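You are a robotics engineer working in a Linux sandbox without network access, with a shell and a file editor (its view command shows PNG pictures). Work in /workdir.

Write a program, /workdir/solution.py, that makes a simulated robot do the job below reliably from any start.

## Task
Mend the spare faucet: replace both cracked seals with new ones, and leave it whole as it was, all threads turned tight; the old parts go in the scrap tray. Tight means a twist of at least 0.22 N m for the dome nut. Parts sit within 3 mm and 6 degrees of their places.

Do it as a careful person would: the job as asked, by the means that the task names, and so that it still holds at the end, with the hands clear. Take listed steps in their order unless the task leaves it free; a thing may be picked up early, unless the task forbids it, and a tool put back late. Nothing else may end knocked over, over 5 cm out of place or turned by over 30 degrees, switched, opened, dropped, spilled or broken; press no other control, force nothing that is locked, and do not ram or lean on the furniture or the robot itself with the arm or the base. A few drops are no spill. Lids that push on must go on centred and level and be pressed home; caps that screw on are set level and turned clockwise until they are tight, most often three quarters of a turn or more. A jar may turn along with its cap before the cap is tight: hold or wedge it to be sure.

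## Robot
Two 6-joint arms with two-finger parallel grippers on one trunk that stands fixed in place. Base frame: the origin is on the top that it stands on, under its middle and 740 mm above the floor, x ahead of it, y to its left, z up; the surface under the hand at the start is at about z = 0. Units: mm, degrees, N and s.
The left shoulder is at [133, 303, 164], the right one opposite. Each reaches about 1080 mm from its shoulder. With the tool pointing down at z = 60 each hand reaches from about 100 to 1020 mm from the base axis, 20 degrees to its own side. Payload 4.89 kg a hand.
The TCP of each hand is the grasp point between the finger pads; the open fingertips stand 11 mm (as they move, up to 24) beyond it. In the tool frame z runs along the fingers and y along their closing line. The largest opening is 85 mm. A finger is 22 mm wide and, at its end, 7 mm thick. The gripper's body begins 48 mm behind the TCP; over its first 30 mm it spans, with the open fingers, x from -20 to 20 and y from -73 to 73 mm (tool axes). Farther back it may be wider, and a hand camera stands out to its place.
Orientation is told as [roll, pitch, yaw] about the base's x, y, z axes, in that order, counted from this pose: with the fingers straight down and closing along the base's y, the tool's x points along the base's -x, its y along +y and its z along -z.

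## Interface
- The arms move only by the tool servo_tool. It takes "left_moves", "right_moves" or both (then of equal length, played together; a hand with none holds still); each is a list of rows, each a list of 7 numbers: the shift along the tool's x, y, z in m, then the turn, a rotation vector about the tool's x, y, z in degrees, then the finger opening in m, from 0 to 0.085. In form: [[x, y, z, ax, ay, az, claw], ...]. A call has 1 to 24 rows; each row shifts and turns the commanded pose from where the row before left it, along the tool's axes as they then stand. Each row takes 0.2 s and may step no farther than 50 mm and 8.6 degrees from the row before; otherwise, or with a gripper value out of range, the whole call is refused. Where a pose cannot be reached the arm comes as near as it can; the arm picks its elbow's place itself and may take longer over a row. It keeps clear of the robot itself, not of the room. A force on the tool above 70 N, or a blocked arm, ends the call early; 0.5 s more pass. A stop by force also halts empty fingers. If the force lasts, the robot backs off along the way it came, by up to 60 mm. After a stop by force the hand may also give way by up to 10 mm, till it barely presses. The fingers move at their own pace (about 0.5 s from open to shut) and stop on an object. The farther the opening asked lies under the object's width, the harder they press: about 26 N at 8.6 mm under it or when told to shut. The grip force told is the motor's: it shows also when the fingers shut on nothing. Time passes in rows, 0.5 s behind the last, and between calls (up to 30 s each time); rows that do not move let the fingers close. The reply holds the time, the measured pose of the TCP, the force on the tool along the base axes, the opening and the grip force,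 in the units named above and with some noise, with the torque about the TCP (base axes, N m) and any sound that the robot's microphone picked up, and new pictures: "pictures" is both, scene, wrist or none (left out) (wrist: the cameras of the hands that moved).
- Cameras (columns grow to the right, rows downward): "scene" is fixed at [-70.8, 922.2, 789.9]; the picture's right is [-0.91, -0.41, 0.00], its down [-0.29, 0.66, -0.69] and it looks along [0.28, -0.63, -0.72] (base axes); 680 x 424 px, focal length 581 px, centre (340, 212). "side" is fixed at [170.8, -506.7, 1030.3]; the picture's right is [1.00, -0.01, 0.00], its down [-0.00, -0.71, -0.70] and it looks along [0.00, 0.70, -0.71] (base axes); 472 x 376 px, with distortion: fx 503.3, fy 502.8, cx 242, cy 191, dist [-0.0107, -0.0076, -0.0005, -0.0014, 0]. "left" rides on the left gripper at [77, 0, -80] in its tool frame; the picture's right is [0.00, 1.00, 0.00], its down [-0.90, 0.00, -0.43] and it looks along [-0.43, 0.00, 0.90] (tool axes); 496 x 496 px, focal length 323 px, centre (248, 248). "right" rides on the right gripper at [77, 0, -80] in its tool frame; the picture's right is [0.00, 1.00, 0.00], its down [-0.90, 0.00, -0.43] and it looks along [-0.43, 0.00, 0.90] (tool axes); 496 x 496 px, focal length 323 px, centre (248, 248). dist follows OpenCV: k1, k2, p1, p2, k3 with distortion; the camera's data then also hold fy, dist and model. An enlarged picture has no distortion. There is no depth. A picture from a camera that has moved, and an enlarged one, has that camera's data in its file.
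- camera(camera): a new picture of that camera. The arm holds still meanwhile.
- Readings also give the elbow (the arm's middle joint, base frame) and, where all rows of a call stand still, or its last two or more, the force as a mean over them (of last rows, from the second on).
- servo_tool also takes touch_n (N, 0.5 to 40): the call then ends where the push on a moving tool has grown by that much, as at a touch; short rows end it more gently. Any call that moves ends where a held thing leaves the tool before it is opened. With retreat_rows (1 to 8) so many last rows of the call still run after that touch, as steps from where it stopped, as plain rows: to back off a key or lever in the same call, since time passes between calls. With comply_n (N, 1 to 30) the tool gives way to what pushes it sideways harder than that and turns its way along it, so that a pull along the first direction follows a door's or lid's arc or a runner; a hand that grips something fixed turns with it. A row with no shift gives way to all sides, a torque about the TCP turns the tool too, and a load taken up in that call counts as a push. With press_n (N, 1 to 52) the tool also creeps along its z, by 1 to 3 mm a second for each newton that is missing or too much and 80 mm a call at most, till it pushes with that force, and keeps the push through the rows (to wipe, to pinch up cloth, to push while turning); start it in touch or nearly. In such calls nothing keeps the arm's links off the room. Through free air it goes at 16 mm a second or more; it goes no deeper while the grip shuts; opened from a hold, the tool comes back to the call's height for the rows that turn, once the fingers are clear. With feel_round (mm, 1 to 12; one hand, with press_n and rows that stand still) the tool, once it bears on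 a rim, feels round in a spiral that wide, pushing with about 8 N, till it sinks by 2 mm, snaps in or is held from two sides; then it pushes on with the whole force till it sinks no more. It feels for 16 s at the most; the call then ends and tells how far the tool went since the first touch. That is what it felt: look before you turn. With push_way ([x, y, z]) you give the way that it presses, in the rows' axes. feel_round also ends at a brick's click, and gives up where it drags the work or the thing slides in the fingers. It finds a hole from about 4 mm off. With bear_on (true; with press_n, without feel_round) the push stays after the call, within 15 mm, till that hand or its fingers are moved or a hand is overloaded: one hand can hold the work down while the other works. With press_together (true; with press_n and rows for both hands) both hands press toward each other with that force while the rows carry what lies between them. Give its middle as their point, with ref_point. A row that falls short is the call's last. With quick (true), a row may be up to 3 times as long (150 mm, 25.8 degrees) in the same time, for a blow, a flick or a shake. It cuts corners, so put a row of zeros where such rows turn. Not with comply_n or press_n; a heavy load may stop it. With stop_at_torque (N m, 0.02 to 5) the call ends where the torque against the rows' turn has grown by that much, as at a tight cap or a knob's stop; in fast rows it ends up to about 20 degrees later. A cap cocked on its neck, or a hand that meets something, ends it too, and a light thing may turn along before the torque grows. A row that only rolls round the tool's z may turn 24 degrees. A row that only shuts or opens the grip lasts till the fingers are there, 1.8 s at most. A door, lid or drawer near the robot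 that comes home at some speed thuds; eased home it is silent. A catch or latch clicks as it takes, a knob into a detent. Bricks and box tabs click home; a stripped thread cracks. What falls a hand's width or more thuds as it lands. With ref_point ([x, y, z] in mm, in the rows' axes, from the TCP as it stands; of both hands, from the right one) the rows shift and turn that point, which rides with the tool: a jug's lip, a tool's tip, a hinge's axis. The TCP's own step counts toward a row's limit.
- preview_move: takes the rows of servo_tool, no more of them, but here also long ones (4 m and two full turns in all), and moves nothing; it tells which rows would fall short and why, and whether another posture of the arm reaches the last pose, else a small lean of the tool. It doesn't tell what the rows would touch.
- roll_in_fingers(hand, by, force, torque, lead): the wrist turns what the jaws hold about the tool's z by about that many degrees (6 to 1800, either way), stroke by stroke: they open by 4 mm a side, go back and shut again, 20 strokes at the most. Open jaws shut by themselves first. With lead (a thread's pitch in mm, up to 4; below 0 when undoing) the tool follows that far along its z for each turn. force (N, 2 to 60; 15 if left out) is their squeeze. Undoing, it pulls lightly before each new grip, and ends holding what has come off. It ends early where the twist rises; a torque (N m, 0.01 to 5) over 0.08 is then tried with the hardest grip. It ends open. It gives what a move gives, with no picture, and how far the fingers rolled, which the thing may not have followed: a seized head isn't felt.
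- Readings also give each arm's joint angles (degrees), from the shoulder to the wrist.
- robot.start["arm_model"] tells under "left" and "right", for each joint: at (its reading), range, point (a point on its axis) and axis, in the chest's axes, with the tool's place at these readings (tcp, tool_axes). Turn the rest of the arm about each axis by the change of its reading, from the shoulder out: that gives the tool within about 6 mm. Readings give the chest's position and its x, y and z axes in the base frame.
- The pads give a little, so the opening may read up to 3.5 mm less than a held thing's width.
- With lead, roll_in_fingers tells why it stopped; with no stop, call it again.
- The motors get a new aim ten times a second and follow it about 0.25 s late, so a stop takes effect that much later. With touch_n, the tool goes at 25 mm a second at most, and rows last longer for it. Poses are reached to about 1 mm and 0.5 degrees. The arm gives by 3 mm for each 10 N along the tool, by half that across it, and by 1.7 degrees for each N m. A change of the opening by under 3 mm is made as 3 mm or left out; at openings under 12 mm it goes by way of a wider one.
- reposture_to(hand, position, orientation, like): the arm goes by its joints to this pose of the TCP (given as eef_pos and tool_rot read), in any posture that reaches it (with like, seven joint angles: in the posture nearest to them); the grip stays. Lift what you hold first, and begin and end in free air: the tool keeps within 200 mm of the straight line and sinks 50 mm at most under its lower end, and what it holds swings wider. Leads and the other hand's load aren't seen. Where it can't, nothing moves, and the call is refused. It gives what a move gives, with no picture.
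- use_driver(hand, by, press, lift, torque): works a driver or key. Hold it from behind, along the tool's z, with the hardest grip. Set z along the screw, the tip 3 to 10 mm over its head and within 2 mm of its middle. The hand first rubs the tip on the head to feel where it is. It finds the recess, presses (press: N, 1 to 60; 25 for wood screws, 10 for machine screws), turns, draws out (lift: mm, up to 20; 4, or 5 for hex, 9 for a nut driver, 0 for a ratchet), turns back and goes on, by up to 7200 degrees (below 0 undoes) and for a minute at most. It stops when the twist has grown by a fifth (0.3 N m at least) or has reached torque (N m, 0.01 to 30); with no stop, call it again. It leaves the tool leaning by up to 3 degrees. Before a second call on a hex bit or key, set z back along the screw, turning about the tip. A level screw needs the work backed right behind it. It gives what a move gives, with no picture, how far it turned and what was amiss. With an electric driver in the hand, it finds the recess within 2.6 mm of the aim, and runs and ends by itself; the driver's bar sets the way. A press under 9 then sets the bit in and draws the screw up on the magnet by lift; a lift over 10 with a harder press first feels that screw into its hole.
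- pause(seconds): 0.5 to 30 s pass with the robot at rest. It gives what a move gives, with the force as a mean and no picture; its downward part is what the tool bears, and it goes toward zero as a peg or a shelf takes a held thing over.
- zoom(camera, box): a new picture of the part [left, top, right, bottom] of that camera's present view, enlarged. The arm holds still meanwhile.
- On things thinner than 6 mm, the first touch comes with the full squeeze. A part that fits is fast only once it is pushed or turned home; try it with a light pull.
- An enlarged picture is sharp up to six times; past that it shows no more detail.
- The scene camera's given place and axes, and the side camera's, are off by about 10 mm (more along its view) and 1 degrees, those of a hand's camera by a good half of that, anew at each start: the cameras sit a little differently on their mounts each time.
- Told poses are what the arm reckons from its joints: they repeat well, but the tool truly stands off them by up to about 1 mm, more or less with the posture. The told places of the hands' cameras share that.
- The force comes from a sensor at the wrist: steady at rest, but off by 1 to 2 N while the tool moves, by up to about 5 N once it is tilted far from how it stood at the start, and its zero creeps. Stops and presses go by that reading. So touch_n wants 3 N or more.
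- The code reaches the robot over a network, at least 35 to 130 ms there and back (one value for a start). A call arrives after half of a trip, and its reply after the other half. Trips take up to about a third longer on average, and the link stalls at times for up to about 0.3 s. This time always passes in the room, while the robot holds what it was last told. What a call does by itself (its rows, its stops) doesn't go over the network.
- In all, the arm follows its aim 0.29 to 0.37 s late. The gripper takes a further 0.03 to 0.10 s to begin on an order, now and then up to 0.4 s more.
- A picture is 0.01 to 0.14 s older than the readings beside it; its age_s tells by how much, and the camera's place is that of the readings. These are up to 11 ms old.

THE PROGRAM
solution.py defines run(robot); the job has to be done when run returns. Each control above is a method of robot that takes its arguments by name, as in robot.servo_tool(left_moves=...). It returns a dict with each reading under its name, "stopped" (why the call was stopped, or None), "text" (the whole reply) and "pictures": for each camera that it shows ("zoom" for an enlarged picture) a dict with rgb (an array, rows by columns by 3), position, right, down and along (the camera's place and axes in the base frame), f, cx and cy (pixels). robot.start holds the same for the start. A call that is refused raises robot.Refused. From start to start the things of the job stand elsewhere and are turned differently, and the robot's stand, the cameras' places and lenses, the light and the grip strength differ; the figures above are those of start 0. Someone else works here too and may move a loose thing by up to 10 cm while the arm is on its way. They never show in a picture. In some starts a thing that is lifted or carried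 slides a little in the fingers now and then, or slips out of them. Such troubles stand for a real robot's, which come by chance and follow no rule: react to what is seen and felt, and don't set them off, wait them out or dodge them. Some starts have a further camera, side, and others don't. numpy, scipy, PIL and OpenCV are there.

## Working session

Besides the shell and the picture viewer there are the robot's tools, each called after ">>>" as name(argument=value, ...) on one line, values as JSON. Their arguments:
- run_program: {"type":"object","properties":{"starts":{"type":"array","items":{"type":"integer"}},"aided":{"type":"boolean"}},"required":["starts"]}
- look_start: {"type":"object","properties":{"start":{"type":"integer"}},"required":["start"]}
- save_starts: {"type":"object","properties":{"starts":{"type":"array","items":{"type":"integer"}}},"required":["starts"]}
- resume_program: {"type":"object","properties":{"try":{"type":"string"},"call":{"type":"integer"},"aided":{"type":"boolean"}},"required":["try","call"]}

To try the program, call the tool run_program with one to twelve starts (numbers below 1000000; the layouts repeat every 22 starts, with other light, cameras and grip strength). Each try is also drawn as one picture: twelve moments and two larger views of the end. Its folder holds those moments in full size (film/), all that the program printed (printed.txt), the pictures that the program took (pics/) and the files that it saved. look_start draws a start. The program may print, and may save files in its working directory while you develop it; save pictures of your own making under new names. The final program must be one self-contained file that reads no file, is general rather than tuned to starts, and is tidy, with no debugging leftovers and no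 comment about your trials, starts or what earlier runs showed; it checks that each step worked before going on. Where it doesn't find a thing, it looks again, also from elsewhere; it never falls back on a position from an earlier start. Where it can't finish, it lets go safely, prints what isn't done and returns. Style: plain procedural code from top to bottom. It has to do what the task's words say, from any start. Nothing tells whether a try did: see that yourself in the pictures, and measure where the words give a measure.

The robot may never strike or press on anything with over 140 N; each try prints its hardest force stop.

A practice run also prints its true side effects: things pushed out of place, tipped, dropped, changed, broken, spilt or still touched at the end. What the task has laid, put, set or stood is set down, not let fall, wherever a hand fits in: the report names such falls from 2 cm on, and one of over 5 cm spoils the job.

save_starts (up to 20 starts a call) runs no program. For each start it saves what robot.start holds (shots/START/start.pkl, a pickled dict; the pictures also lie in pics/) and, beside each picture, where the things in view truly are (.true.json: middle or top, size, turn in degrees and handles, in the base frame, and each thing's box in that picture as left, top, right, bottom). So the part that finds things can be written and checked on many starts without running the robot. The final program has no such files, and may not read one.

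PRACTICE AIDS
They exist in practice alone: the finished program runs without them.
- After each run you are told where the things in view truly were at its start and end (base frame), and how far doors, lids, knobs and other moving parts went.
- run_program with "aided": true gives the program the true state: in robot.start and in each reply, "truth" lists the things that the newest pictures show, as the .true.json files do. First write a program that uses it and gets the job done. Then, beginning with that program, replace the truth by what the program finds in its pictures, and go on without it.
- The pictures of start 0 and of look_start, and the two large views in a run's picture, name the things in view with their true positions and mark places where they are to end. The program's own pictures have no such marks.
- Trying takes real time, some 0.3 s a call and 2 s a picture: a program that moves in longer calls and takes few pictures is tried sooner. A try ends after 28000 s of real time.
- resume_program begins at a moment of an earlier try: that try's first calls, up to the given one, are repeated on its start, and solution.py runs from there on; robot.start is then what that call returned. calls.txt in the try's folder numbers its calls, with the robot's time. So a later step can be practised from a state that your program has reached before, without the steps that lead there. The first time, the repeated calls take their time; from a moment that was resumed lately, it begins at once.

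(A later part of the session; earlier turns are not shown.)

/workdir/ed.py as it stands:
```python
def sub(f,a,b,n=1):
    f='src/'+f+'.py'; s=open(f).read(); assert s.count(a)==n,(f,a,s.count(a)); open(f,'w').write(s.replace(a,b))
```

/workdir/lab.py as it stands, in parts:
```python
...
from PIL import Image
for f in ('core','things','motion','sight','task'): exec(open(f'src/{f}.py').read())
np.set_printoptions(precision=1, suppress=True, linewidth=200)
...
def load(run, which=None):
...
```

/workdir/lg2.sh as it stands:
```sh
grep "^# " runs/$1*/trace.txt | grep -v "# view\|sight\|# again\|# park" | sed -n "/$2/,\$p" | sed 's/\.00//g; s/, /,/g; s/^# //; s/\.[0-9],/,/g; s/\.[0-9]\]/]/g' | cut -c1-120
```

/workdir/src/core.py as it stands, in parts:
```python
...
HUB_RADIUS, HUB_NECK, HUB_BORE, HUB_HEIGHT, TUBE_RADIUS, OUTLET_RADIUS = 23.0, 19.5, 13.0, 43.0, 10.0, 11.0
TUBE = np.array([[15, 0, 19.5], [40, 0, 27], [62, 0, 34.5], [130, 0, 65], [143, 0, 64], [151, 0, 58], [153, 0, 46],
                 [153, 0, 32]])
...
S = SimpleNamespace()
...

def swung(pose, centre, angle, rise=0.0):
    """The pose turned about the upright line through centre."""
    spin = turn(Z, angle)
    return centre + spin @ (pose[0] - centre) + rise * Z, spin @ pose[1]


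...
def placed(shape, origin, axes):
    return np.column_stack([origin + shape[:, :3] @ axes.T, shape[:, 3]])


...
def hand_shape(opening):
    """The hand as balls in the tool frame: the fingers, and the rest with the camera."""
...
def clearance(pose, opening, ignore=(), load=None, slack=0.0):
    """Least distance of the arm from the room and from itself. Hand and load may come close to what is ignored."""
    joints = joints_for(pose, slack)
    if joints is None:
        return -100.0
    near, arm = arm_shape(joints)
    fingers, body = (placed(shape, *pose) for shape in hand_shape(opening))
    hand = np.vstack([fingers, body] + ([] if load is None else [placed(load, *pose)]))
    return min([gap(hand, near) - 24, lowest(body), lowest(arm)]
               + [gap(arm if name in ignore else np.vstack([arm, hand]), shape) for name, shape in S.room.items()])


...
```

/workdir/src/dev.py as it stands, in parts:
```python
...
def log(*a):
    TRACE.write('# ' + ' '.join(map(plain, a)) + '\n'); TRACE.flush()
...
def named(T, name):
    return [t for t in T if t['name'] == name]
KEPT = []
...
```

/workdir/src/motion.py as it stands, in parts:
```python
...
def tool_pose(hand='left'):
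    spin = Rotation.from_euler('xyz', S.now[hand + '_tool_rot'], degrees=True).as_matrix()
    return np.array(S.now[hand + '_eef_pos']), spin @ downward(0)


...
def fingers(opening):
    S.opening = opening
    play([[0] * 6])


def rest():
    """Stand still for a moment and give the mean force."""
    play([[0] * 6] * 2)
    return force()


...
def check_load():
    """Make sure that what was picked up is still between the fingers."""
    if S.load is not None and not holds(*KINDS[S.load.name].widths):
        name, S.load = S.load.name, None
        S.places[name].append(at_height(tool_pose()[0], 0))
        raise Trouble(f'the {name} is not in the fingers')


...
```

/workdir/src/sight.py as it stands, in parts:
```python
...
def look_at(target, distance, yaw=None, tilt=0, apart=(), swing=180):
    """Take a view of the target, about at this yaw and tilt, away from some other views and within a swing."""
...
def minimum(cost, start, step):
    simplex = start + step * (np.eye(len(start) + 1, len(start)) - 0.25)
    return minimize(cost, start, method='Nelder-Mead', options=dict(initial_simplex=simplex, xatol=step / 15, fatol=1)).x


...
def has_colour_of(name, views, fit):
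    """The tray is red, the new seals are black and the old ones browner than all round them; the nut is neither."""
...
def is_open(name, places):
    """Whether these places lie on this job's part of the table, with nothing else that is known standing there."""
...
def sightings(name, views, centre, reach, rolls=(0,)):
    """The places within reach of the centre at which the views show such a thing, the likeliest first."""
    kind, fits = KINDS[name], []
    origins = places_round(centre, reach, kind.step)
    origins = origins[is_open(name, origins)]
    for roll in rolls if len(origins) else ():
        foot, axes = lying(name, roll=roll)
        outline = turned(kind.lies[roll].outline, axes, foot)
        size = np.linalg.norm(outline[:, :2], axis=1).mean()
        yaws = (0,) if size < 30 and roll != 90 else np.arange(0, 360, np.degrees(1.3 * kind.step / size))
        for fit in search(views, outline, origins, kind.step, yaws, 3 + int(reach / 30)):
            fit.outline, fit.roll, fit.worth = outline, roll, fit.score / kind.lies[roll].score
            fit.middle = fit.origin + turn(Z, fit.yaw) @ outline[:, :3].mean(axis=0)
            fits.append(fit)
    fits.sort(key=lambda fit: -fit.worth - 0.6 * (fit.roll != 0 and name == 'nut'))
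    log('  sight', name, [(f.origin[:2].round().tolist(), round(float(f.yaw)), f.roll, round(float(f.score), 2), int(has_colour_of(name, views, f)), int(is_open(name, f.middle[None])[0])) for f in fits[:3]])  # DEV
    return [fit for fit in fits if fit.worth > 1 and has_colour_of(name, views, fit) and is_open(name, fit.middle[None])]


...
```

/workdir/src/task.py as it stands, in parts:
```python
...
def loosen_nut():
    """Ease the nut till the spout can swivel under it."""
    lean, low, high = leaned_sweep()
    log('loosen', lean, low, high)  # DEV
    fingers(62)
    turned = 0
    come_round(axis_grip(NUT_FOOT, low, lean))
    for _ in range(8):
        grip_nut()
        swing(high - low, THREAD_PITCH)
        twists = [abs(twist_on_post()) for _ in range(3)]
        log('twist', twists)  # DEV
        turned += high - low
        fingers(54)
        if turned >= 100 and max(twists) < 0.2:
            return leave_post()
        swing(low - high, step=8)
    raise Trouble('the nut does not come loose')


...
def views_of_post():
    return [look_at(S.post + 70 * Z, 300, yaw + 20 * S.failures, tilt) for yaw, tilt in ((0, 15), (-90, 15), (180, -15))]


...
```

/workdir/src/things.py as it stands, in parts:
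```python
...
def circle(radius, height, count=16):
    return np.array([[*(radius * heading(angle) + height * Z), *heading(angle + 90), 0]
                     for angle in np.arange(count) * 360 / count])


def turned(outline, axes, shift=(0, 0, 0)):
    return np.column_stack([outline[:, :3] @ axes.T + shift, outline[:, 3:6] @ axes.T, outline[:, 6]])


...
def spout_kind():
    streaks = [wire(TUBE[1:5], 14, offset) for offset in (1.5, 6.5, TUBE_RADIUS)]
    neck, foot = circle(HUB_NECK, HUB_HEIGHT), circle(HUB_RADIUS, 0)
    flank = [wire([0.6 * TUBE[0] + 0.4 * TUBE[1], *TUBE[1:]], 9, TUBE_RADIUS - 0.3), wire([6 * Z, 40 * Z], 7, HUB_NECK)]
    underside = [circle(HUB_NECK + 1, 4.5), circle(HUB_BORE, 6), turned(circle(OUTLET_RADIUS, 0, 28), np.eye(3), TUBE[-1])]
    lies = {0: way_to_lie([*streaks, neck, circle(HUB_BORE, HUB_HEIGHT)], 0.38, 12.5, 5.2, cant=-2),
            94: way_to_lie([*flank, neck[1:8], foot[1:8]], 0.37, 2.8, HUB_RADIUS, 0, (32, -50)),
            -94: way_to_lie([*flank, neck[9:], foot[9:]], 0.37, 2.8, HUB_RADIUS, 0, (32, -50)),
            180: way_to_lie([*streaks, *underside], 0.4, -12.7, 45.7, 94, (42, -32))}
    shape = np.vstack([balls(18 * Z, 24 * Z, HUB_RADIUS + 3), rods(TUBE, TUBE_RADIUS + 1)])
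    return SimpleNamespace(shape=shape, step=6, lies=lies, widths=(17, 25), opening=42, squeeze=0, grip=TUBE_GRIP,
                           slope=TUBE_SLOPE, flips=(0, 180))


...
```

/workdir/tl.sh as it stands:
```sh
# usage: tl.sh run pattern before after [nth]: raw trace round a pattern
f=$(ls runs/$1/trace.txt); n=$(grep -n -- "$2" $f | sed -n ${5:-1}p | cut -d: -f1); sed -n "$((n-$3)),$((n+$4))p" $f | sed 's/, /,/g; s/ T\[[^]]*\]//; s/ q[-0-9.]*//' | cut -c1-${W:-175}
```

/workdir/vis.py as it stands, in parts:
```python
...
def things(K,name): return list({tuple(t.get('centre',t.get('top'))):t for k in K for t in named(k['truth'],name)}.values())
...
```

```bash
cd /workdir; for r in 151 159; do f=runs/084_start$r/trace.txt; n=$(grep -n "== tighten" $f | cut -d: -f1); sed -n "$n,\$p" $f | grep -A200 -m1 "stop_at_torque" | grep -B0 -A0 "stop_at_torque\|^# *then\|^# tighten" | grep -v "^--" | sed 's/, /,/g; s/ q[-0-9.]*//; s/ e\[[^]]*\]//' | cut -c1-215 | tail -22; done; grep -n "== ease" -A22 runs/084_start159/trace.txt | grep "twist\|loosen"
```

```text
882.0 p[255.2,620.3,123.8] r[0.1,0.1,44.7] F[0.7,-0.4,0.3] T[0.07,0.2,-0.02] w39.6/28.5 {'stop_at_torque': 0.3} 
# tighten False -0.30 [0.7,-0.4,0.3]
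#   then [-0.02,-0.01,0.00]
899.8 p[254.7,619.8,123.5] r[0.1,0.1,44.5] F[-0.3,0.7,-0.1] T[-0.16,-0.25,0.01] w39.6/27.8 {'stop_at_torque': 0.3} 
# tighten False -0.50 [-0.3,0.7,-0.1]
#   then [-0.04,-0.04,-0.00]
917.6 p[254.7,619.8,123.2] r[0.1,0.1,44.7] F[0.5,0.1,0.0] T[0.07,0.14,-0.03] w39.6/28.6 {'stop_at_torque': 0.3} 
# tighten False -0.30 [0.5,0.1,0.0]
#   then [0.02,0.05,0.01]
936.4 p[254.8,619.8,123.6] r[0.2,0.1,45.4] F[-0.1,-0.1,-0.3] T[0.17,0.31,-0.25] w39.6/26.5 {'stop_at_torque': 0.3} stopped in row 21 (left hand): the torque grew by the amount asked; th
# tighten True 0.40 [-0.1,-0.1,-0.3]
#   then [0.23,-0.28,0.10]
951.2 p[254.6,619.8,124.0] r[0.2,0.0,95.5] F[0.3,0.5,0.0] T[-0.14,0.07,-0.23] w39.6/29.0 {'stop_at_torque': 0.3} stopped in row 5 (left hand): the torque grew by the amount asked; the
# tighten True 50.50 [0.3,0.5,0.0]
#   then [-0.03,-0.06,0.27]
970.6 p[254.7,620.3,123.9] r[0.1,-0.1,95.1] F[-0.7,1.5,-0.5] T[-0.15,-0.32,-0.11] w39.6/26.4 {'stop_at_torque': 0.3} stopped in row 5 (left hand): the torque grew by the amount asked; the
# tighten True 50.10 [-0.7,1.5,-0.5]
#   then [-0.01,-0.37,0.06]
827.4 p[255.8,514.4,122.4] r[-0.2,26.1,-77.4] F[4.3,6.5,-0.1] T[-0.06,0.19,-0.02] w39.6/28.7 {'stop_at_torque': 0.3} 
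# tighten False 0.19 [4.3,6.5,-0.1]
#   then [-0.08,-0.05,-0.08]
847.3 p[256.1,514.0,122.0] r[-0.3,26.2,-77.4] F[-1.0,0.2,0.2] T[0.02,0.15,-0.02] w39.6/28.2 {'stop_at_torque': 0.3} 
# tighten False 0.23 [-1.0,0.2,0.2]
#   then [0.02,-0.09,-0.08]
863.4 p[256.1,514.1,122.6] r[-0.4,26.0,-77.6] F[-3.2,-2.6,1.7] T[0.04,-0.51,-0.01] w39.2/28.7 {'stop_at_torque': 0.3} 
# tighten False 0.08 [-3.2,-2.6,1.7]
#   then [-0.09,-0.05,-0.16]
880.1 p[256.0,513.8,122.7] r[-0.2,26.1,-77.5] F[-5.7,0.3,1.1] T[0.13,-0.4,0.09] w39.6/28.8 {'stop_at_torque': 0.3} 
# tighten False 0.09 [-5.7,0.3,1.1]
#   then [0.03,0.07,-0.01]
896.9 p[260.0,516.3,122.9] r[0.0,26.3,-33.3] F[-0.2,-0.2,-1.2] T[0.14,-0.04,-0.15] w39.6/28.4 {'stop_at_torque': 0.3} stopped in row 8 (left hand): the torque grew by the amount asked; the
# tighten True 44.20 [-0.2,-0.2,-1.2]
#   then [-0.08,0.06,-0.17]
919.3 p[259.4,516.9,122.3] r[0.0,25.9,-33.5] F[0.8,-0.1,-0.5] T[0.08,0.17,-0.26] w39.2/26.6 {'stop_at_torque': 0.3} stopped in row 8 (left hand): the torque grew by the amount asked; the
# tighten True 44.00 [0.8,-0.1,-0.5]
#   then [-0.07,-0.13,-0.04]
936.3 p[261.0,517.9,122.3] r[-0.1,25.5,-19.0] F[1.3,-0.2,0.3] T[0.01,0.04,-0.34] w40.0/28.8 {'stop_at_torque': 0.3} stopped in row 2 (left hand): the torque grew by the amount asked; the
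# tighten True 58.54 [1.3,-0.2,0.3]
#   then [-0.01,-0.12,0.13]
78-# loosen 26 -80.00 -20.00
91-# twist [0.07, 0.05, 0.12]
```

```bash
cd /workdir; cat > final.sh <<'E'
cat src/core.py src/things.py src/motion.py src/sight.py src/task.py | grep -v '# DEV$' > solution.py
python chk.py
E
cat > chk.py <<'E'
import ast, builtins, re, symtable
src=open('solution.py').read(); tree=ast.parse(src)
top=symtable.symtable(src,'s','exec')
defined={s.get_name() for s in top.get_symbols() if s.is_assigned() or s.is_imported() or s.is_namespace()}
used=set()
def walk(t,path):
    inner=set()
    for c in t.get_children(): inner|=walk(c,path+[c.get_name()])
    for s in t.get_symbols():
        n=s.get_name()
        if (s.is_global() or t is top) and s.is_referenced():
            used.add(n)
            if n not in defined and not hasattr(builtins,n): print('UNDEFINED',n,path)
        if t is not top and s.is_local() and not s.is_referenced() and n not in inner and n not in ('_','.0'): print('unused local',n,path)
        if t is not top and s.is_local() and n in defined: print('shadows',n,path)
    return inner|{s.get_name() for s in t.get_symbols() if s.is_free()}
walk(top,[])
print('unused globals',sorted(defined-used))
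attrs=re.findall(r'\bS\.(\w+)',src); print('S attrs once',[a for a in set(attrs) if attrs.count(a)<2])
for i,l in enumerate(src.split('\n'),1):
    if len(l)>120: print('long',i,len(l),l[:60])
print(len(src.split('\n')),'lines')
E
sh final.sh
```

```text
shadows rise ['swung']
shadows swing ['joints_for']
shadows roll ['joints_for']
unused local ignore ['clearance']
shadows fingers ['clearance']
unused local radius ['wire']
unused local radius ['circle']
unused local height ['circle']
unused local radius ['rods']
shadows roll ['lying']
shadows roll ['note_loose']
unused local side ['note_faucet']
unused local height ['travel']
unused local slant ['travel']
unused local room ['clear_sweep']
unused local points ['tints']
shadows swing ['look_at']
unused local shape ['refine', 'score']
unused local origin ['refine_freely', 'score']
unused local axes ['refine_freely', 'score']
unused local centre ['places_round']
unused local name ['is_open']
shadows roll ['sightings']
unused local fit ['lambda']
shadows roll ['fit_fallen_spout']
unused local gate ['measure_faucet']
unused local middles ['fit_on_post']
unused local fields ['fit_on_post']
unused local yaw ['fit_on_post']
unused local dip ['fit_on_post']
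shadows roll ['usual_hold']
unused local yaws ['park']
unused local fit ['lambda']
unused local point ['table_grip']
unused local height ['table_grip']
unused local reach ['table_grip']
unused local outward ['ring_axes']
unused local pitch ['swing']
shadows turned ['loosen_nut']
unused local flip ['swivel_way', 'way']
shadows roll ['retrieve_spout', 'lambda']
shadows roll ['retrieve_spout']
unused local fit ['lambda']
unused local fit ['lambda']
unused globals ['run']
S attrs once []
long 284 123     underside = [circle(HUB_NECK + 1, 4.5), circle(HUB_BORE,
long 669 121     return minimize(cost, start, method='Nelder-Mead', optio
long 769 121     return [fit for fit in fits if fit.worth > 1 and has_col
long 1447 121     return [look_at(S.post + 70 * Z, 300, yaw + 20 * S.failu
1783 lines
```

```bash
cd /workdir; cat > /tmp/e.py <<'E'
import sys,re; sys.path.insert(0,'/workdir')
from ed import sub
for f in ('motion','task'):
    s=open(f'src/{f}.py').read()
    s=re.sub(r'(?<![\w.])roll\(','roll_tool(',s); s=re.sub(r'(?<![\w.])swing\(','swing_tool(',s)
    open(f'src/{f}.py','w').write(s)
sub('core','def swung(pose, centre, angle, rise=0.0):','def swung(pose, centre, angle, lift=0.0):')
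sub('core','+ rise * Z, spin','+ lift * Z, spin')
sub('core','''    fingers, body = (placed(shape, *pose) for shape in hand_shape(opening))
    hand = np.vstack([fingers, body]''','''    tips, body = (placed(shape, *pose) for shape in hand_shape(opening))
    hand = np.vstack([tips, body]''')
sub('task','    turned = 0\n','    eased = 0\n'); sub('task','turned += high - low','eased += high - low'); sub('task','if turned >= 100','if eased >= 100')
sub('things','''    underside = [circle(HUB_NECK + 1, 4.5), circle(HUB_BORE, 6), turned(circle(OUTLET_RADIUS, 0, 28), np.eye(3), TUBE[-1])]
''','''    outlet = turned(circle(OUTLET_RADIUS, 0, 28), np.eye(3), TUBE[-1])
    underside = [circle(HUB_NECK + 1, 4.5), circle(HUB_BORE, 6), outlet]
''')
sub('sight','''    return minimize(cost, start, method='Nelder-Mead', options=dict(initial_simplex=simplex, xatol=step / 15, fatol=1)).x''','''    options = dict(initial_simplex=simplex, xatol=step / 15, fatol=1)
    return minimize(cost, start, method='Nelder-Mead', options=options).x''')
sub('sight','''    return [fit for fit in fits if fit.worth > 1 and has_colour_of(name, views, fit) and is_open(name, fit.middle[None])]''','''    return [fit for fit in fits
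            if fit.worth > 1 and has_colour_of(name, views, fit) and is_open(name, fit.middle[None])[0]]''')
sub('task','''    return [look_at(S.post + 70 * Z, 300, yaw + 20 * S.failures, tilt) for yaw, tilt in ((0, 15), (-90, 15), (180, -15))]''','''    return [look_at(S.post + 70 * Z, 300, yaw + 20 * S.failures, tilt)
            for yaw, tilt in ((0, 15), (-90, 15), (180, -15))]''')
sub('task','''        fingers(54)
        if firm == 3:''','''        fingers(54)
        log('nut yaw', resisted, [t['yaw'] for t in named(S.robot.camera(camera='left').get('truth', []), 'dome nut')])  # DEV
        if firm == 3:''')
E
python /tmp/e.py; sh final.sh | grep -v "unused local"
cat > src/exp2.py <<'E'


# ---- gremlin
import inspect
G = SimpleNamespace(count=0, picks=None)
plain_follow, plain_keep, plain_run = follow, keep, run
class TooLong(Exception): pass
def follow(poses, **options):
    if S.load is not None and inspect.stack()[1].function == 'travel':
        if G.picks is None:
            G.rng = np.random.default_rng(int(S.robot.start['pictures']['left']['rgb'].sum()))
            first = int(G.rng.integers(0, 5)); G.picks = (first, int(G.rng.integers(first + 3, 11)))
        G.count += 1
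        if G.count - 1 in G.picks:
            k = int(G.rng.integers(1, len(poses)))
            if plain_follow(poses[:k]): return True
            was = S.opening
            log('GREMLIN', S.load.name, tool_pose()[0])
            fingers(S.now['left_gripper_width'] + (26 if 'seal' in S.load.name else 10)); rest(); fingers(was)
            check_load()
            poses = poses[k:]
    return plain_follow(poses, **options)
def keep(reply):
    plain_keep(reply)
    if len(KEPT) > 105: raise TooLong()
def run(robot):
    try: plain_run(robot)
    except TooLong: print('TOO LONG')
E
cat src/core.py src/things.py src/motion.py src/sight.py src/dev.py src/task.py src/exp2.py > solution.py; python -c "import ast;ast.parse(open('solution.py').read())"
```

```text
unused globals ['run']
S attrs once []
1787 lines
```

>>> run_program(starts=[162,163,164,165,166,167,168,169,170,171,172,173], aided=true)

```text
start 162: the program ran to its end; ended at 907 s after 549 calls; force stops 0; side effects: none; picture: runs/085_start162/film.png
truly, at the start (base frame, mm): seal middle [247.0, 336.0, 5.0], turned 76.0 degrees; swivel spout middle [226.0, 455.0, 89.0], turned -114.0 degrees; seal middle [334.0, 74.0, 5.0], turned -114.0 degrees; dome nut middle [255.0, 520.0, 115.0], turned -90.0 degrees; cracked seal middle [255.0, 520.0, 97.0], turned -90.0 degrees; fix scrap top [153.0, 208.0, 4.0], turned 72.0 degrees; leaflet middle [514.0, 345.0, 133.0], turned -111.0 degrees; spares block middle [250.0, 45.0, 10.0], turned -90.0 degrees
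truly, at the end (base frame, mm): seal middle [256.0, 520.0, 97.0], turned -20.0 degrees; swivel spout middle [225.0, 455.0, 89.0], turned -115.0 degrees; seal middle [255.0, 519.0, 49.0], turned -171.0 degrees; dome nut middle [255.0, 520.0, 115.0], turned -62.0 degrees; cracked seal middle [165.0, 230.0, 9.0], turned -151.0 degrees; cracked seal middle [152.0, 184.0, 9.0], turned -28.0 degrees; fix scrap top [153.0, 208.0, 4.0], turned 72.0 degrees; scrap tray middle [153.0, 208.0, 11.0], turned 72.0 degrees; spares block middle [250.0, 45.0, 10.0], turned -90.0 degrees; leaflet middle [514.0, 345.0, 133.0], turned -111.0 degrees; seedling pot middle [313.0, -335.0, 24.0], turned -90.0 degrees; seedling pot middle [313.0, -255.0, 24.0], turned -90.0 degrees; pot deck middle [435.0, -325.0, 13.0], turned -90.0 degrees; seedling pot middle [240.0, -375.0, 24.0], turned -90.0 degrees; seedling pot middle [240.0, -295.0, 24.0], turned -90.0 degrees; leaflet middle [630.0, -500.0, 133.0], turned -90.0 degrees
Trying to scrap the lower cracked seal: the old seal is not in the fingers
The faucet is mended.

start 163: the program ran to its end; ended at 1239 s after 775 calls; force stops 0; side effects: none; picture: runs/085_start163/film.png
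truly, at the start (base frame, mm): seal middle [307.0, 328.0, 5.0], turned -157.0 degrees; swivel spout middle [226.0, 455.0, 89.0], turned -114.0 degrees; seal middle [238.0, 283.0, 5.0], turned 22.0 degrees; dome nut middle [255.0, 520.0, 115.0], turned -90.0 degrees; cracked seal middle [255.0, 520.0, 97.0], turned -90.0 degrees; fix scrap top [145.0, 167.0, 4.0], turned 100.0 degrees; leaflet middle [492.0, 316.0, 133.0], turned -90.0 degrees; spares block middle [250.0, 45.0, 10.0], turned -90.0 degrees; vent cap middle [315.0, -175.0, 8.0], turned -90.0 degrees
truly, at the end (base frame, mm): seal middle [256.0, 520.0, 97.0], turned -91.0 degrees; swivel spout middle [225.0, 456.0, 89.0], turned -115.0 degrees; seal middle [255.0, 519.0, 49.0], turned -121.0 degrees; dome nut middle [255.0, 520.0, 115.0], turned 37.0 degrees; cracked seal middle [147.0, 190.0, 9.0], turned -106.0 degrees; cracked seal middle [156.0, 145.0, 9.0], turned -28.0 degrees; fix scrap top [145.0, 167.0, 4.0], turned 100.0 degrees; scrap tray middle [145.0, 167.0, 11.0], turned 100.0 degrees; spares block middle [250.0, 45.0, 10.0], turned -90.0 degrees; leaflet middle [492.0, 316.0, 133.0], turned -90.0 degrees; seedling pot middle [313.0, -335.0, 24.0], turned -90.0 degrees; seedling pot middle [313.0, -255.0, 24.0], turned -90.0 degrees; pot deck middle [435.0, -325.0, 13.0], turned -90.0 degrees; seedling pot middle [240.0, -375.0, 24.0], turned -90.0 degrees; seedling pot middle [240.0, -295.0, 24.0], turned -90.0 degrees; leaflet middle [629.0, -500.0, 133.0], turned -90.0 degrees
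Trying to take the dome nut off: the nut is not in the fingers
Trying to fit the lower new seal: the new seal is not in the fingers
Trying to fit the lower new seal: the new seal missed the post
Trying to fit the lower new seal: the new seal is not in the fingers
The faucet is mended.

start 164: the program ran to its end; ended at 603 s after 331 calls; force stops 0; side effects: none; picture: runs/085_start164/film.png
truly, at the start (base frame, mm): seal middle [86.0, 200.0, 5.0], turned -116.0 degrees; swivel spout middle [226.0, 455.0, 89.0], turned -114.0 degrees; seal middle [183.0, -100.0, 5.0], turned 30.0 degrees; dome nut middle [255.0, 520.0, 115.0], turned -90.0 degrees; cracked seal middle [255.0, 520.0, 97.0], turned -90.0 degrees; fix scrap top [212.0, 274.0, 4.0], turned -41.0 degrees; spares block middle [250.0, 45.0, 10.0], turned -90.0 degrees; scrap tray middle [212.0, 274.0, 11.0], turned -41.0 degrees; leaflet middle [573.0, 263.0, 133.0], turned -80.0 degrees; vent cap middle [315.0, -175.0, 8.0], turned -90.0 degrees; seedling pot middle [240.0, -215.0, 24.0], turned -90.0 degrees; seedling pot middle [313.0, -255.0, 24.0], turned -90.0 degrees
truly, at the end (base frame, mm): seal middle [86.0, 200.0, 5.0], turned -116.0 degrees; swivel spout middle [453.0, 707.0, 28.0], turned -30.0 degrees; seal middle [183.0, -100.0, 5.0], turned 30.0 degrees; dome nut middle [449.0, 571.0, 14.0], turned -18.0 degrees; cracked seal middle [241.0, 353.0, 6.0], turned 146.0 degrees; fix scrap top [212.0, 273.0, 4.0], turned -41.0 degrees; scrap tray middle [212.0, 273.0, 11.0], turned -41.0 degrees; leaflet middle [573.0, 263.0, 133.0], turned -80.0 degrees; spares block middle [250.0, 45.0, 10.0], turned -90.0 degrees; seedling pot middle [313.0,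 -335.0, 24.0], turned -90.0 degrees; seedling pot middle [313.0, -255.0, 24.0], turned -90.0 degrees; pot deck middle [435.0, -325.0, 13.0], turned -90.0 degrees; seedling pot middle [240.0, -375.0, 24.0], turned -90.0 degrees; seedling pot middle [240.0, -295.0, 24.0], turned -90.0 degrees; leaflet middle [629.0, -500.0, 133.0], turned -90.0 degrees
Trying to scrap the lower cracked seal: the old seal is not in the fingers
Trying to scrap the lower cracked seal: there is no room for the hand
Trying to scrap the lower cracked seal: there is no room for the hand
Trying to scrap the lower cracked seal: there is no room for the hand
Trying to scrap the lower cracked seal: there is no room for the hand
Trying to scrap the lower cracked seal: there is no room for the hand
Not done: scrap the lower cracked seal; fit the lower new seal; put the spout on; fit the upper new seal; put the dome nut on; tighten the dome nut; check the scrap tray; take the hand away

start 165: the program ran to its end; ended at 1091 s after 608 calls; force stops 0; side effects: none; picture: runs/085_start165/film.png
truly, at the start (base frame, mm): seal middle [345.0, 178.0, 5.0], turned 90.0 degrees; swivel spout middle [226.0, 555.0, 89.0], turned -114.0 degrees; seal middle [392.0, 404.0, 5.0], turned 3.0 degrees; dome nut middle [255.0, 620.0, 115.0], turned -90.0 degrees; cracked seal middle [255.0, 620.0, 97.0], turned -90.0 degrees; fix scrap top [184.0, 312.0, 4.0], turned -84.0 degrees; vent cap middle [315.0, -75.0, 8.0], turned -90.0 degrees; spares block middle [250.0, 145.0, 10.0], turned -90.0 degrees; seedling pot middle [313.0, -155.0, 24.0], turned -90.0 degrees; seedling pot middle [240.0, -115.0, 24.0], turned -90.0 degrees
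truly, at the end (base frame, mm): seal middle [255.0, 619.0, 49.0], turned 79.0 degrees; swivel spout middle [226.0, 555.0, 89.0], turned -115.0 degrees; seal middle [256.0, 620.0, 97.0], turned -25.0 degrees; dome nut middle [255.0, 620.0, 115.0], turned -29.0 degrees; cracked seal middle [186.0, 339.0, 9.0], turned -115.0 degrees; cracked seal middle [193.0, 291.0, 9.0], turned -63.0 degrees; fix scrap top [185.0, 311.0, 4.0], turned -84.0 degrees; scrap tray middle [185.0, 311.0, 11.0], turned -84.0 degrees; spares block middle [250.0, 145.0, 10.0], turned -90.0 degrees; leaflet middle [571.0, 325.0, 133.0], turned -96.0 degrees; leaflet middle [630.0, -400.0, 133.0], turned -90.0 degrees; vent cap middle [315.0, -75.0, 8.0], turned -90.0 degrees; seedling pot middle [313.0, -235.0, 24.0], turned -90.0 degrees; propagator trough middle [270.0, -440.0, 30.0], turned -90.0 degrees; seedling pot middle [240.0, -115.0, 24.0], turned -90.0 degrees; seedling pot middle [240.0, -275.0, 24.0], turned -90.0 degrees
Trying to take the spout off: the spout is not in the fingers
Trying to put the spout on: the spout is not in the fingers
Trying to put the dome nut on: the nut is no longer where it was
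The faucet is mended.

start 166: the program ran to its end; ended at 1139 s after 618 calls; force stops 0; side effects: none; picture: runs/085_start166/film.png
truly, at the start (base frame, mm): seal middle [175.0, 320.0, 5.0], turned 129.0 degrees; swivel spout middle [226.0, 455.0, 89.0], turned -114.0 degrees; seal middle [30.0, 171.0, 5.0], turned -10.0 degrees; dome nut middle [255.0, 520.0, 115.0], turned -90.0 degrees; cracked seal middle [255.0, 520.0, 97.0], turned -90.0 degrees; fix scrap top [312.0, 261.0, 4.0], turned -94.0 degrees; spares block middle [250.0, 45.0, 10.0], turned -90.0 degrees; leaflet middle [598.0, 294.0, 133.0], turned -84.0 degrees; scrap tray middle [312.0, 261.0, 11.0], turned -94.0 degrees; vent cap middle [315.0, -175.0, 8.0], turned -90.0 degrees
truly, at the end (base frame, mm): seal middle [121.0, 323.0, 5.0], turned 124.0 degrees; swivel spout middle [306.0, 469.0, 88.0], turned -45.0 degrees; seal middle [255.0, 520.0, 49.0], turned 75.0 degrees; dome nut middle [442.0, 643.0, 14.0], turned -45.0 degrees; cracked seal middle [321.0, 284.0, 9.0], turned -75.0 degrees; cracked seal middle [317.0, 238.0, 9.0], turned -26.0 degrees; fix scrap top [312.0, 261.0, 4.0], turned -94.0 degrees; scrap tray middle [312.0, 261.0, 11.0], turned -94.0 degrees; spares block middle [250.0, 45.0, 10.0], turned -90.0 degrees; seedling pot middle [313.0, -335.0, 24.0], turned -90.0 degrees; seedling pot middle [313.0, -255.0, 24.0], turned -90.0 degrees; pot deck middle [435.0, -325.0, 13.0], turned -90.0 degrees; seedling pot middle [240.0, -375.0, 24.0], turned -90.0 degrees; seedling pot middle [240.0, -295.0, 24.0], turned -90.0 degrees; leaflet middle [630.0, -500.0, 133.0], turned -90.0 degrees
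Trying to take the spout off: the spout is not in the fingers
Trying to fit the lower new seal: the new seal is not in the fingers
Trying to put the spout on: the spout is not in the fingers
Trying to fit the upper new seal: the arm could not get there
Trying to fit the upper new seal: the arm could not get there
Trying to fit the upper new seal: the arm could not get there
Trying to fit the upper new seal: the arm could not get there
Trying to fit the upper new seal: the arm could not get there
Trying to fit the upper new seal: the arm could not get there
Not done: fit the upper new seal; put the dome nut on; tighten the dome nut; check the scrap tray; take the hand away

start 167: the program ran to its end; ended at 1161 s after 639 calls; force stops 0; side effects: none; picture: runs/085_start167/film.png
truly, at the start (base frame, mm): seal middle [170.0, 367.0, 5.0], turned 100.0 degrees; swivel spout middle [226.0, 555.0, 89.0], turned -114.0 degrees; seal middle [235.0, 278.0, 5.0], turned 71.0 degrees; dome nut middle [255.0, 620.0, 115.0], turned -90.0 degrees; cracked seal middle [255.0, 620.0, 97.0], turned -90.0 degrees; fix scrap top [302.0, 415.0, 4.0], turned 36.0 degrees; leaflet middle [516.0, 275.0, 133.0], turned -91.0 degrees; vent cap middle [315.0, -75.0, 8.0], turned -90.0 degrees; pot deck middle [435.0, -225.0, 13.0], turned -90.0 degrees; seedling pot middle [313.0, -155.0, 24.0], turned -90.0 degrees
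truly, at the end (base frame, mm): seal middle [255.0, 620.0, 49.0], turned 122.0 degrees; swivel spout middle [227.0, 555.0, 89.0], turned -113.0 degrees; seal middle [256.0, 620.0, 97.0], turned 47.0 degrees; dome nut middle [255.0, 620.0, 115.0], turned 21.0 degrees; cracked seal middle [290.0, 404.0, 9.0], turned -13.0 degrees; cracked seal middle [339.0, 423.0, 9.0], turned 165.0 degrees; fix scrap top [306.0, 421.0, 4.0], turned 37.0 degrees; scrap tray middle [306.0, 421.0, 11.0], turned 37.0 degrees; leaflet middle [516.0, 275.0, 133.0], turned -91.0 degrees; spares block middle [250.0, 145.0, 10.0], turned -90.0 degrees; leaflet middle [630.0, -400.0, 133.0], turned -90.0 degrees; seedling pot middle [313.0, -235.0, 24.0], turned -90.0 degrees; propagator trough middle [270.0, -440.0, 30.0], turned -90.0 degrees; seedling pot middle [240.0, -275.0, 24.0], turned -90.0 degrees; pot deck middle [435.0, -225.0, 13.0], turned -90.0 degrees
Trying to take the spout off: the spout is not in the fingers
Trying to put the spout on: the spout is not in the fingers
Trying to put the spout on: there is no room for the hand
The faucet is mended.

start 168: the program ran to its end; ended at 560 s after 329 calls; force stops 0; side effects: none; picture: runs/085_start168/film.png
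truly, at the start (base frame, mm): seal middle [212.0, 191.0, 5.0], turned -64.0 degrees; swivel spout middle [226.0, 455.0, 89.0], turned -114.0 degrees; seal middle [346.0, 91.0, 5.0], turned 82.0 degrees; dome nut middle [255.0, 520.0, 115.0], turned -90.0 degrees; cracked seal middle [255.0, 520.0, 97.0], turned -90.0 degrees; fix scrap top [347.0, 335.0, 4.0], turned -90.0 degrees; leaflet middle [552.0, 302.0, 133.0], turned -84.0 degrees; scrap tray middle [347.0, 335.0, 11.0], turned -90.0 degrees
truly, at the end (base frame, mm): seal middle [310.0, 369.0, 20.0], turned -89.0 degrees; swivel spout middle [463.0, 746.0, 28.0], turned 0.0 degrees; seal middle [346.0, 91.0, 5.0], turned 82.0 degrees; dome nut middle [428.0, 620.0, 14.0], turned -6.0 degrees; cracked seal middle [353.0, 357.0, 9.0], turned -75.0 degrees; cracked seal middle [353.0, 310.0, 9.0], turned 8.0 degrees; fix scrap top [347.0, 335.0, 4.0], turned -90.0 degrees; scrap tray middle [347.0, 335.0, 11.0], turned -90.0 degrees; leaflet middle [552.0, 302.0, 133.0], turned -84.0 degrees; seedling pot middle [313.0, -335.0, 24.0], turned -90.0 degrees; seedling pot middle [313.0, -255.0, 24.0], turned -90.0 degrees; spares block middle [250.0, 45.0, 10.0], turned -90.0 degrees; pot deck middle [435.0, -325.0, 13.0], turned -90.0 degrees; seedling pot middle [240.0, -375.0, 24.0], turned -90.0 degrees; seedling pot middle [240.0, -295.0, 24.0], turned -90.0 degrees; leaflet middle [629.0, -500.0, 133.0], turned -90.0 degrees
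Trying to fit the lower new seal: the new seal is not in the fingers
Trying to fit the lower new seal: there is no room for the hand
Trying to fit the lower new seal: there is no room for the hand
Trying to fit the lower new seal: there is no room for the hand
Trying to fit the lower new seal: there is no room for the hand
Trying to fit the lower new seal: there is no room for the hand
Not done: fit the lower new seal; put the spout on; fit the upper new seal; put the dome nut on; tighten the dome nut; check the scrap tray; take the hand away

start 169: the program ran to its end; ended at 987 s after 610 calls; force stops 0; side effects: none; picture: runs/085_start169/film.png
truly, at the start (base frame, mm): seal middle [347.0, 113.0, 5.0], turned -28.0 degrees; swivel spout middle [226.0, 455.0, 89.0], turned -114.0 degrees; seal middle [103.0, 179.0, 5.0], turned -150.0 degrees; dome nut middle [255.0, 520.0, 115.0], turned -90.0 degrees; cracked seal middle [255.0, 520.0, 97.0], turned -90.0 degrees; fix scrap top [164.0, 304.0, 4.0], turned -179.0 degrees; spares block middle [250.0, 45.0, 10.0], turned -90.0 degrees; leaflet middle [587.0, 252.0, 133.0], turned -99.0 degrees; vent cap middle [315.0, -175.0, 8.0], turned -90.0 degrees
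truly, at the end (base frame, mm): seal middle [256.0, 520.0, 97.0], turned -99.0 degrees; swivel spout middle [225.0, 456.0, 89.0], turned -115.0 degrees; seal middle [255.0, 520.0, 49.0], turned 144.0 degrees; dome nut middle [255.0, 520.0, 115.0], turned -71.0 degrees; cracked seal middle [140.0, 300.0, 9.0], turned -76.0 degrees; cracked seal middle [190.0, 304.0, 9.0], turned -43.0 degrees; fix scrap top [165.0, 303.0, 4.0], turned -179.0 degrees; scrap tray middle [165.0, 303.0, 11.0], turned -179.0 degrees; spares block middle [250.0, 45.0, 10.0], turned -90.0 degrees; leaflet middle [587.0, 252.0, 133.0], turned -99.0 degrees; seedling pot middle [313.0, -335.0, 24.0], turned -90.0 degrees; seedling pot middle [313.0, -255.0, 24.0], turned -90.0 degrees; pot deck middle [435.0, -325.0, 13.0], turned -90.0 degrees; seedling pot middle [240.0, -375.0, 24.0], turned -90.0 degrees; seedling pot middle [240.0, -295.0, 24.0], turned -90.0 degrees; leaflet middle [629.0, -500.0, 133.0], turned -90.0 degrees
Trying to take the dome nut off: the nut is not in the fingers
The faucet is mended.

start 170: the program ran to its end; ended at 1117 s after 455 calls; force stops 0; side effects: none; picture: runs/085_start170/film.png
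truly, at the start (base frame, mm): seal middle [323.0, 191.0, 5.0], turned 120.0 degrees; swivel spout middle [226.0, 455.0, 89.0], turned -114.0 degrees; seal middle [162.0, 50.0, 5.0], turned 6.0 degrees; dome nut middle [255.0, 520.0, 115.0], turned -90.0 degrees; cracked seal middle [255.0, 520.0, 97.0], turned -90.0 degrees; fix scrap top [181.0, 221.0, 4.0], turned 165.0 degrees; leaflet middle [550.0, 307.0, 133.0], turned -77.0 degrees; spares block middle [250.0, 45.0, 10.0], turned -90.0 degrees; vent cap middle [315.0, -175.0, 8.0], turned -90.0 degrees; scrap tray middle [181.0, 221.0, 11.0], turned 165.0 degrees; seedling pot middle [240.0, -215.0, 24.0], turned -90.0 degrees; seedling pot middle [313.0, -255.0, 24.0], turned -90.0 degrees
truly, at the end (base frame, mm): seal middle [255.0, 520.0, 49.0], turned 164.0 degrees; swivel spout middle [430.0, 627.0, 17.0], turned -19.0 degrees; seal middle [162.0, 50.0, 5.0], turned 6.0 degrees; dome nut middle [440.0, 658.0, 14.0], turned -46.0 degrees; cracked seal middle [157.0, 222.0, 9.0], turned 0.0 degrees; cracked seal middle [202.0, 209.0, 9.0], turned -24.0 degrees; fix scrap top [182.0, 221.0, 4.0], turned 165.0 degrees; leaflet middle [550.0, 307.0, 133.0], turned -77.0 degrees; seedling pot middle [313.0, -335.0, 24.0], turned -90.0 degrees; seedling pot middle [313.0, -255.0, 24.0], turned -90.0 degrees; pot deck middle [435.0, -325.0, 13.0], turned -90.0 degrees; seedling pot middle [240.0, -375.0, 24.0], turned -90.0 degrees; seedling pot middle [240.0, -295.0, 24.0], turned -90.0 degrees; leaflet middle [630.0, -500.0, 133.0], turned -90.0 degrees
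Trying to take the spout off: the spout is not in the fingers
Trying to put the spout on: the spout is not in the fingers
Trying to put the spout on: the spout is nowhere to be seen
TOO LONG

start 171: the program ran to its end; ended at 1117 s after 641 calls; force stops 1, the hardest at 70 N; side effects: none; picture: runs/085_start171/film.png
truly, at the start (base frame, mm): seal middle [140.0, 133.0, 5.0], turned 69.0 degrees; swivel spout middle [226.0, 555.0, 89.0], turned -114.0 degrees; seal middle [390.0, 116.0, 5.0], turned 90.0 degrees; dome nut middle [255.0, 620.0, 115.0], turned -90.0 degrees; cracked seal middle [255.0, 620.0, 97.0], turned -90.0 degrees; fix scrap top [229.0, 354.0, 4.0], turned -56.0 degrees; vent cap middle [315.0, -75.0, 8.0], turned -90.0 degrees; seedling pot middle [313.0, -155.0, 24.0], turned -90.0 degrees; seedling pot middle [240.0, -115.0, 24.0], turned -90.0 degrees; spares block middle [250.0, 145.0, 10.0], turned -90.0 degrees
truly, at the end (base frame, mm): seal middle [256.0, 620.0, 97.0], turned 47.0 degrees; swivel spout middle [226.0, 555.0, 89.0], turned -115.0 degrees; seal middle [255.0, 620.0, 49.0], turned 74.0 degrees; dome nut middle [255.0, 620.0, 115.0], turned -176.0 degrees; cracked seal middle [219.0, 378.0, 9.0], turned -35.0 degrees; cracked seal middle [247.0, 337.0, 9.0], turned -124.0 degrees; fix scrap top [230.0, 354.0, 4.0], turned -56.0 degrees; scrap tray middle [230.0, 354.0, 11.0], turned -56.0 degrees; spares block middle [250.0, 145.0, 10.0], turned -90.0 degrees; leaflet middle [564.0, 327.0, 133.0], turned -94.0 degrees; leaflet middle [630.0, -400.0, 133.0], turned -90.0 degrees; seedling pot middle [313.0, -235.0, 24.0], turned -90.0 degrees; propagator trough middle [270.0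, -440.0, 30.0], turned -90.0 degrees; seedling pot middle [240.0, -275.0, 24.0], turned -90.0 degrees; vent cap middle [315.0, -75.0, 8.0], turned -90.0 degrees; pot deck middle [435.0, -225.0, 13.0], turned -90.0 degrees
Trying to take the spout off: the spout is not in the fingers
Trying to put the spout on: the hub missed the post
The faucet is mended.

start 172: the program ran to its end; ended at 1113 s after 654 calls; force stops 0; side effects: none; picture: runs/085_start172/film.png
truly, at the start (base frame, mm): seal middle [340.0, 251.0, 5.0], turned -21.0 degrees; swivel spout middle [226.0, 555.0, 89.0], turned -114.0 degrees; seal middle [104.0, 144.0, 5.0], turned 166.0 degrees; dome nut middle [255.0, 620.0, 115.0], turned -90.0 degrees; cracked seal middle [255.0, 620.0, 97.0], turned -90.0 degrees; fix scrap top [199.0, 324.0, 4.0], turned 41.0 degrees; vent cap middle [315.0, -75.0, 8.0], turned -90.0 degrees; seedling pot middle [313.0, -155.0, 24.0], turned -90.0 degrees; seedling pot middle [240.0, -115.0, 24.0], turned -90.0 degrees; spares block middle [250.0, 145.0, 10.0], turned -90.0 degrees; seedling pot middle [240.0, -195.0, 24.0], turned -90.0 degrees; seedling pot middle [313.0, -235.0, 24.0], turned -90.0 degrees; pot deck middle [435.0, -225.0, 13.0], turned -90.0 degrees
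truly, at the end (base frame, mm): seal middle [255.0, 619.0, 49.0], turned -40.0 degrees; swivel spout middle [226.0, 555.0, 89.0], turned -114.0 degrees; seal middle [256.0, 620.0, 97.0], turned 152.0 degrees; dome nut middle [255.0, 620.0, 115.0], turned 36.0 degrees; cracked seal middle [185.0, 305.0, 9.0], turned 105.0 degrees; cracked seal middle [222.0, 340.0, 9.0], turned -59.0 degrees; fix scrap top [202.0, 326.0, 4.0], turned 41.0 degrees; scrap tray middle [202.0, 326.0, 11.0], turned 41.0 degrees; spares block middle [250.0, 145.0, 10.0], turned -90.0 degrees; leaflet middle [572.0, 332.0, 133.0], turned -102.0 degrees; leaflet middle [630.0, -400.0, 133.0], turned -90.0 degrees; vent cap middle [315.0, -75.0, 8.0], turned -90.0 degrees; seedling pot middle [313.0, -235.0, 24.0], turned -90.0 degrees; propagator trough middle [270.0, -440.0, 30.0], turned -90.0 degrees; seedling pot middle [240.0, -275.0, 24.0], turned -90.0 degrees; seedling pot middle [240.0, -115.0, 24.0], turned -90.0 degrees
Trying to scrap the lower cracked seal: the old seal is not in the fingers
Trying to put the spout on: the spout is not in the fingers
The faucet is mended.

start 173: the program ran to its end; ended at 721 s after 389 calls; force stops 0; side effects: fix worn1 was dropped, not set down; picture: runs/085_start173/film.png
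truly, at the start (base frame, mm): seal middle [207.0, 427.0, 5.0], turned 160.0 degrees; swivel spout middle [226.0, 555.0, 89.0], turned -114.0 degrees; seal middle [259.0, 300.0, 5.0], turned 120.0 degrees; dome nut middle [255.0, 620.0, 115.0], turned -90.0 degrees; cracked seal middle [255.0, 620.0, 97.0], turned -90.0 degrees; fix scrap top [141.0, 181.0, 4.0], turned 89.0 degrees; vent cap middle [315.0, -75.0, 8.0], turned -90.0 degrees; seedling pot middle [313.0, -155.0, 24.0], turned -90.0 degrees; seedling pot middle [240.0, -115.0, 24.0], turned -90.0 degrees; spares block middle [250.0, 145.0, 10.0], turned -90.0 degrees; seedling pot middle [240.0, -195.0, 24.0], turned -90.0 degrees; seedling pot middle [313.0, -235.0, 24.0], turned -90.0 degrees; pot deck middle [435.0, -225.0, 13.0], turned -90.0 degrees
truly, at the end (base frame, mm): seal middle [207.0, 427.0, 5.0], turned 160.0 degrees; swivel spout middle [257.0, 548.0, 87.0], turned -89.0 degrees; seal middle [259.0, 300.0, 5.0], turned 120.0 degrees; dome nut middle [417.0, 784.0, 14.0], turned 28.0 degrees; cracked seal middle [339.0, 415.0, 17.0], turned -35.0 degrees; fix scrap top [141.0, 181.0, 4.0], turned 89.0 degrees; leaflet middle [491.0, 410.0, 133.0], turned -86.0 degrees; spares block middle [250.0, 145.0, 10.0], turned -90.0 degrees; scrap tray middle [141.0, 181.0, 11.0], turned 89.0 degrees; leaflet middle [630.0, -400.0, 133.0], turned -90.0 degrees; seedling pot middle [313.0, -235.0, 24.0], turned -90.0 degrees; propagator trough middle [270.0, -440.0, 30.0], turned -90.0 degrees; seedling pot middle [240.0, -275.0, 24.0], turned -90.0 degrees; pot deck middle [435.0, -225.0, 13.0], turned -90.0 degrees
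Trying to scrap the upper cracked seal: the old seal is not in the fingers
Trying to scrap the upper cracked seal: the old seal is nowhere to be seen
Trying to scrap the upper cracked seal: the old seal is nowhere to be seen
Trying to scrap the upper cracked seal: there is no room for the hand
TOO LONG
```

```bash
cd /workdir; for r in runs/085*; do echo "$r $(grep '^# nut yaw' $r/trace.txt | sed 's/# nut yaw //; s/\.00//; s/False/f/; s/True/T/; s/ //' | tr '\n' ' ')"; done; for s in 164 168; do echo "--- $s"; sh lg2.sh 085_start$s GREMLIN | grep -v "probe\|wedge\|post\|stroke" | head -24; done; echo --- 166;  sh lg2.sh 085_start166 "== fit the upper" | head -12; W=220 sh tl.sh 085_start166 "could not get" 4 4
```

```text
runs/085_start162 f[115] f[56] f[-3] T[-60] T[-63] T[-63] 
runs/085_start163 f[-141] f[159] f[99] T[43] T[36] T[35] 
runs/085_start164 
runs/085_start165 f[101] f[41] f[-19] T[-28] T[-30] T[-30] 
runs/085_start166 
runs/085_start167 f[-168] f[132] f[71] T[28] T[21] T[20] 
runs/085_start168 
runs/085_start169 f[177] f[117] f[57] f[-2] T[-62] T[-71] T[-72] 
runs/085_start170 
runs/085_start171 f[55] f[-4] f[-63] f[-122] T[-176] T[-177] T[-178] 
runs/085_start172 f[-120] f[180] f[120] f[60] T[35] T[34] T[34] 
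runs/085_start173 
--- 164
GREMLIN old seal [243,328,108]
TROUBLE the old seal is not in the fingers [243,328,108]
== scrap the lower cracked seal 1 401.40
stack 45.26
located tray [211,272,0] 138.96 0 0.64 [TRUE,[212,273,4],-41,None]
in tray [[225,254,0]]
located old seal [240,353,0] 0 0 0.58 [TRUE,[241,353,6],146,175]
TROUBLE there is no room for the hand [229,312,147]
== scrap the lower cracked seal 2 433.80
stack 45.36
located tray [211,272,0] 319.35 0 0.63 [TRUE,[212,273,4],-41,None]
in tray [[223,252,0]]
located old seal [240,352,0] 0 0 0.59 [TRUE,[241,353,6],146,175]
TROUBLE there is no room for the hand [270,382,147]
== scrap the lower cracked seal 3 478.90
stack 45.16
located tray [212,272,0] 138.55 0 0.66 [TRUE,[212,273,4],-41,None]
in tray [[225,254,0]]
located old seal [240,353,0] 0 0 0.57 [TRUE,[241,353,6],146,175]
TROUBLE there is no room for the hand [229,312,148]
== scrap the lower cracked seal 4 515.50
stack 45.26
located tray [213,274,0] 139.22 0 0.57 [TRUE,[212,273,4],-41,None]
in tray [[224,252,0]]
--- 168
GREMLIN new seal [307,362,127]
TROUBLE the new seal is not in the fingers [307,362,127]
== fit the lower new seal 1 418.80
stack 45.76
located new seal [308,372,0] 0 0 0.37 [TRUE,[310,369,20],-89,42]
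TROUBLE there is no room for the hand [281,340,147]
== fit the lower new seal 2 441.70
stack 45.56
located new seal [307,371,0] 0 0 0.41 [TRUE,[310,369,20],-89,42]
TROUBLE there is no room for the hand [311,327,149]
== fit the lower new seal 3 466.80
stack 45.66
located new seal [305,367,0] 0 0 0.39 [TRUE,[310,369,20],-89,42]
TROUBLE there is no room for the hand [337,394,148]
== fit the lower new seal 4 506.20
stack 45.46
located new seal [308,371,0] 0 0 0.38 [TRUE,[310,369,20],-89,42]
TROUBLE there is no room for the hand [309,327,149]
== fit the lower new seal 5 534
stack 45.76
located new seal [310,369,0] 0 0 0.37 [TRUE,[310,369,20],-89,42]
TROUBLE there is no room for the hand [289,404,147]
--- 166
== fit the upper new seal 0 878
located new seal [120,321,0] 0 0 0.67 [TRUE,[119,321,5],132,0]
table at -2.38 lean 45
TROUBLE the arm could not get there [124,309,39]
== fit the upper new seal 1 909.20
stack 93.86
located new seal [120,322,0] 0 0 0.66 [TRUE,[120,322,5],131,0]
table at -2.48 lean 45
TROUBLE the arm could not get there [124,309,39]
== fit the upper new seal 2 951.40
stack 93.76
located new seal [121,323,0] 0 0 0.65 [TRUE,[121,322,5],128,0]
# table at -2.38 lean 45.00
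897.9 p[124.1,309.4,25.7] r[-0.3,45.0,-75.5] F[-2.4,-2.4,-0.4] w48.4/0.1 e[-0.2,0.2,0.0]  
899.0 p[124.2,309.5,25.6] r[-0.3,45.0,-75.0] F[-2.3,-2.4,-0.6] w24.1/3.9 e[-0.1,0.3,-0.1]  
900.1 p[124.1,309.5,39.9] r[-0.3,45.0,-75.0] F[-2.5,-2.8,-0.4] w24.1/4.0 e[-0.2,0.3,-35.8]   | left hand out of reach,approached as far as the arm can: row 2 (row 2: the arm would meet the robot's body; short by 17.0 mm 
# TROUBLE the arm could not get there [124.1,309.5,39.9]
901.0 p[124.1,309.5,39.9] r[-0.3,45.0,-75.0] F[-2.7,-2.8,-0.4] w24.1/3.9 e[0.0,0.0,-116.5] {'touch_n': 25}  | left hand out of reach,approached as far as the arm can: row 1 (row 1: the arm would meet the robot's body; sh
901.8 p[124.1,309.5,39.9] r[-0.3,45.0,-75.0] F[-2.4,-2.7,-0.5] w24.1/3.9 e[0.0,0.0,-116.5] {'touch_n': 25}  | left hand out of reach,approached as far as the arm can: row 1 (row 1: the arm would meet the robot's body; sh
902.7 p[124.1,309.5,39.9] r[-0.3,45.0,-75.0] F[-2.4,-2.9,-0.6] w24.1/4.1 e[0.0,0.0,-116.5] {'touch_n': 25}  | left hand out of reach,approached as far as the arm can: row 1 (row 1: the arm would meet the robot's body; sh
904.4 p[123.8,309.5,24.7] r[-0.2,45.1,-75.0] F[-1.6,-2.6,1.3] w24.1/3.6 e[-0.3,0.0,9.7] {'touch_n': 4} stopped in row 5 (left hand): the force on the tool changed by as much
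```

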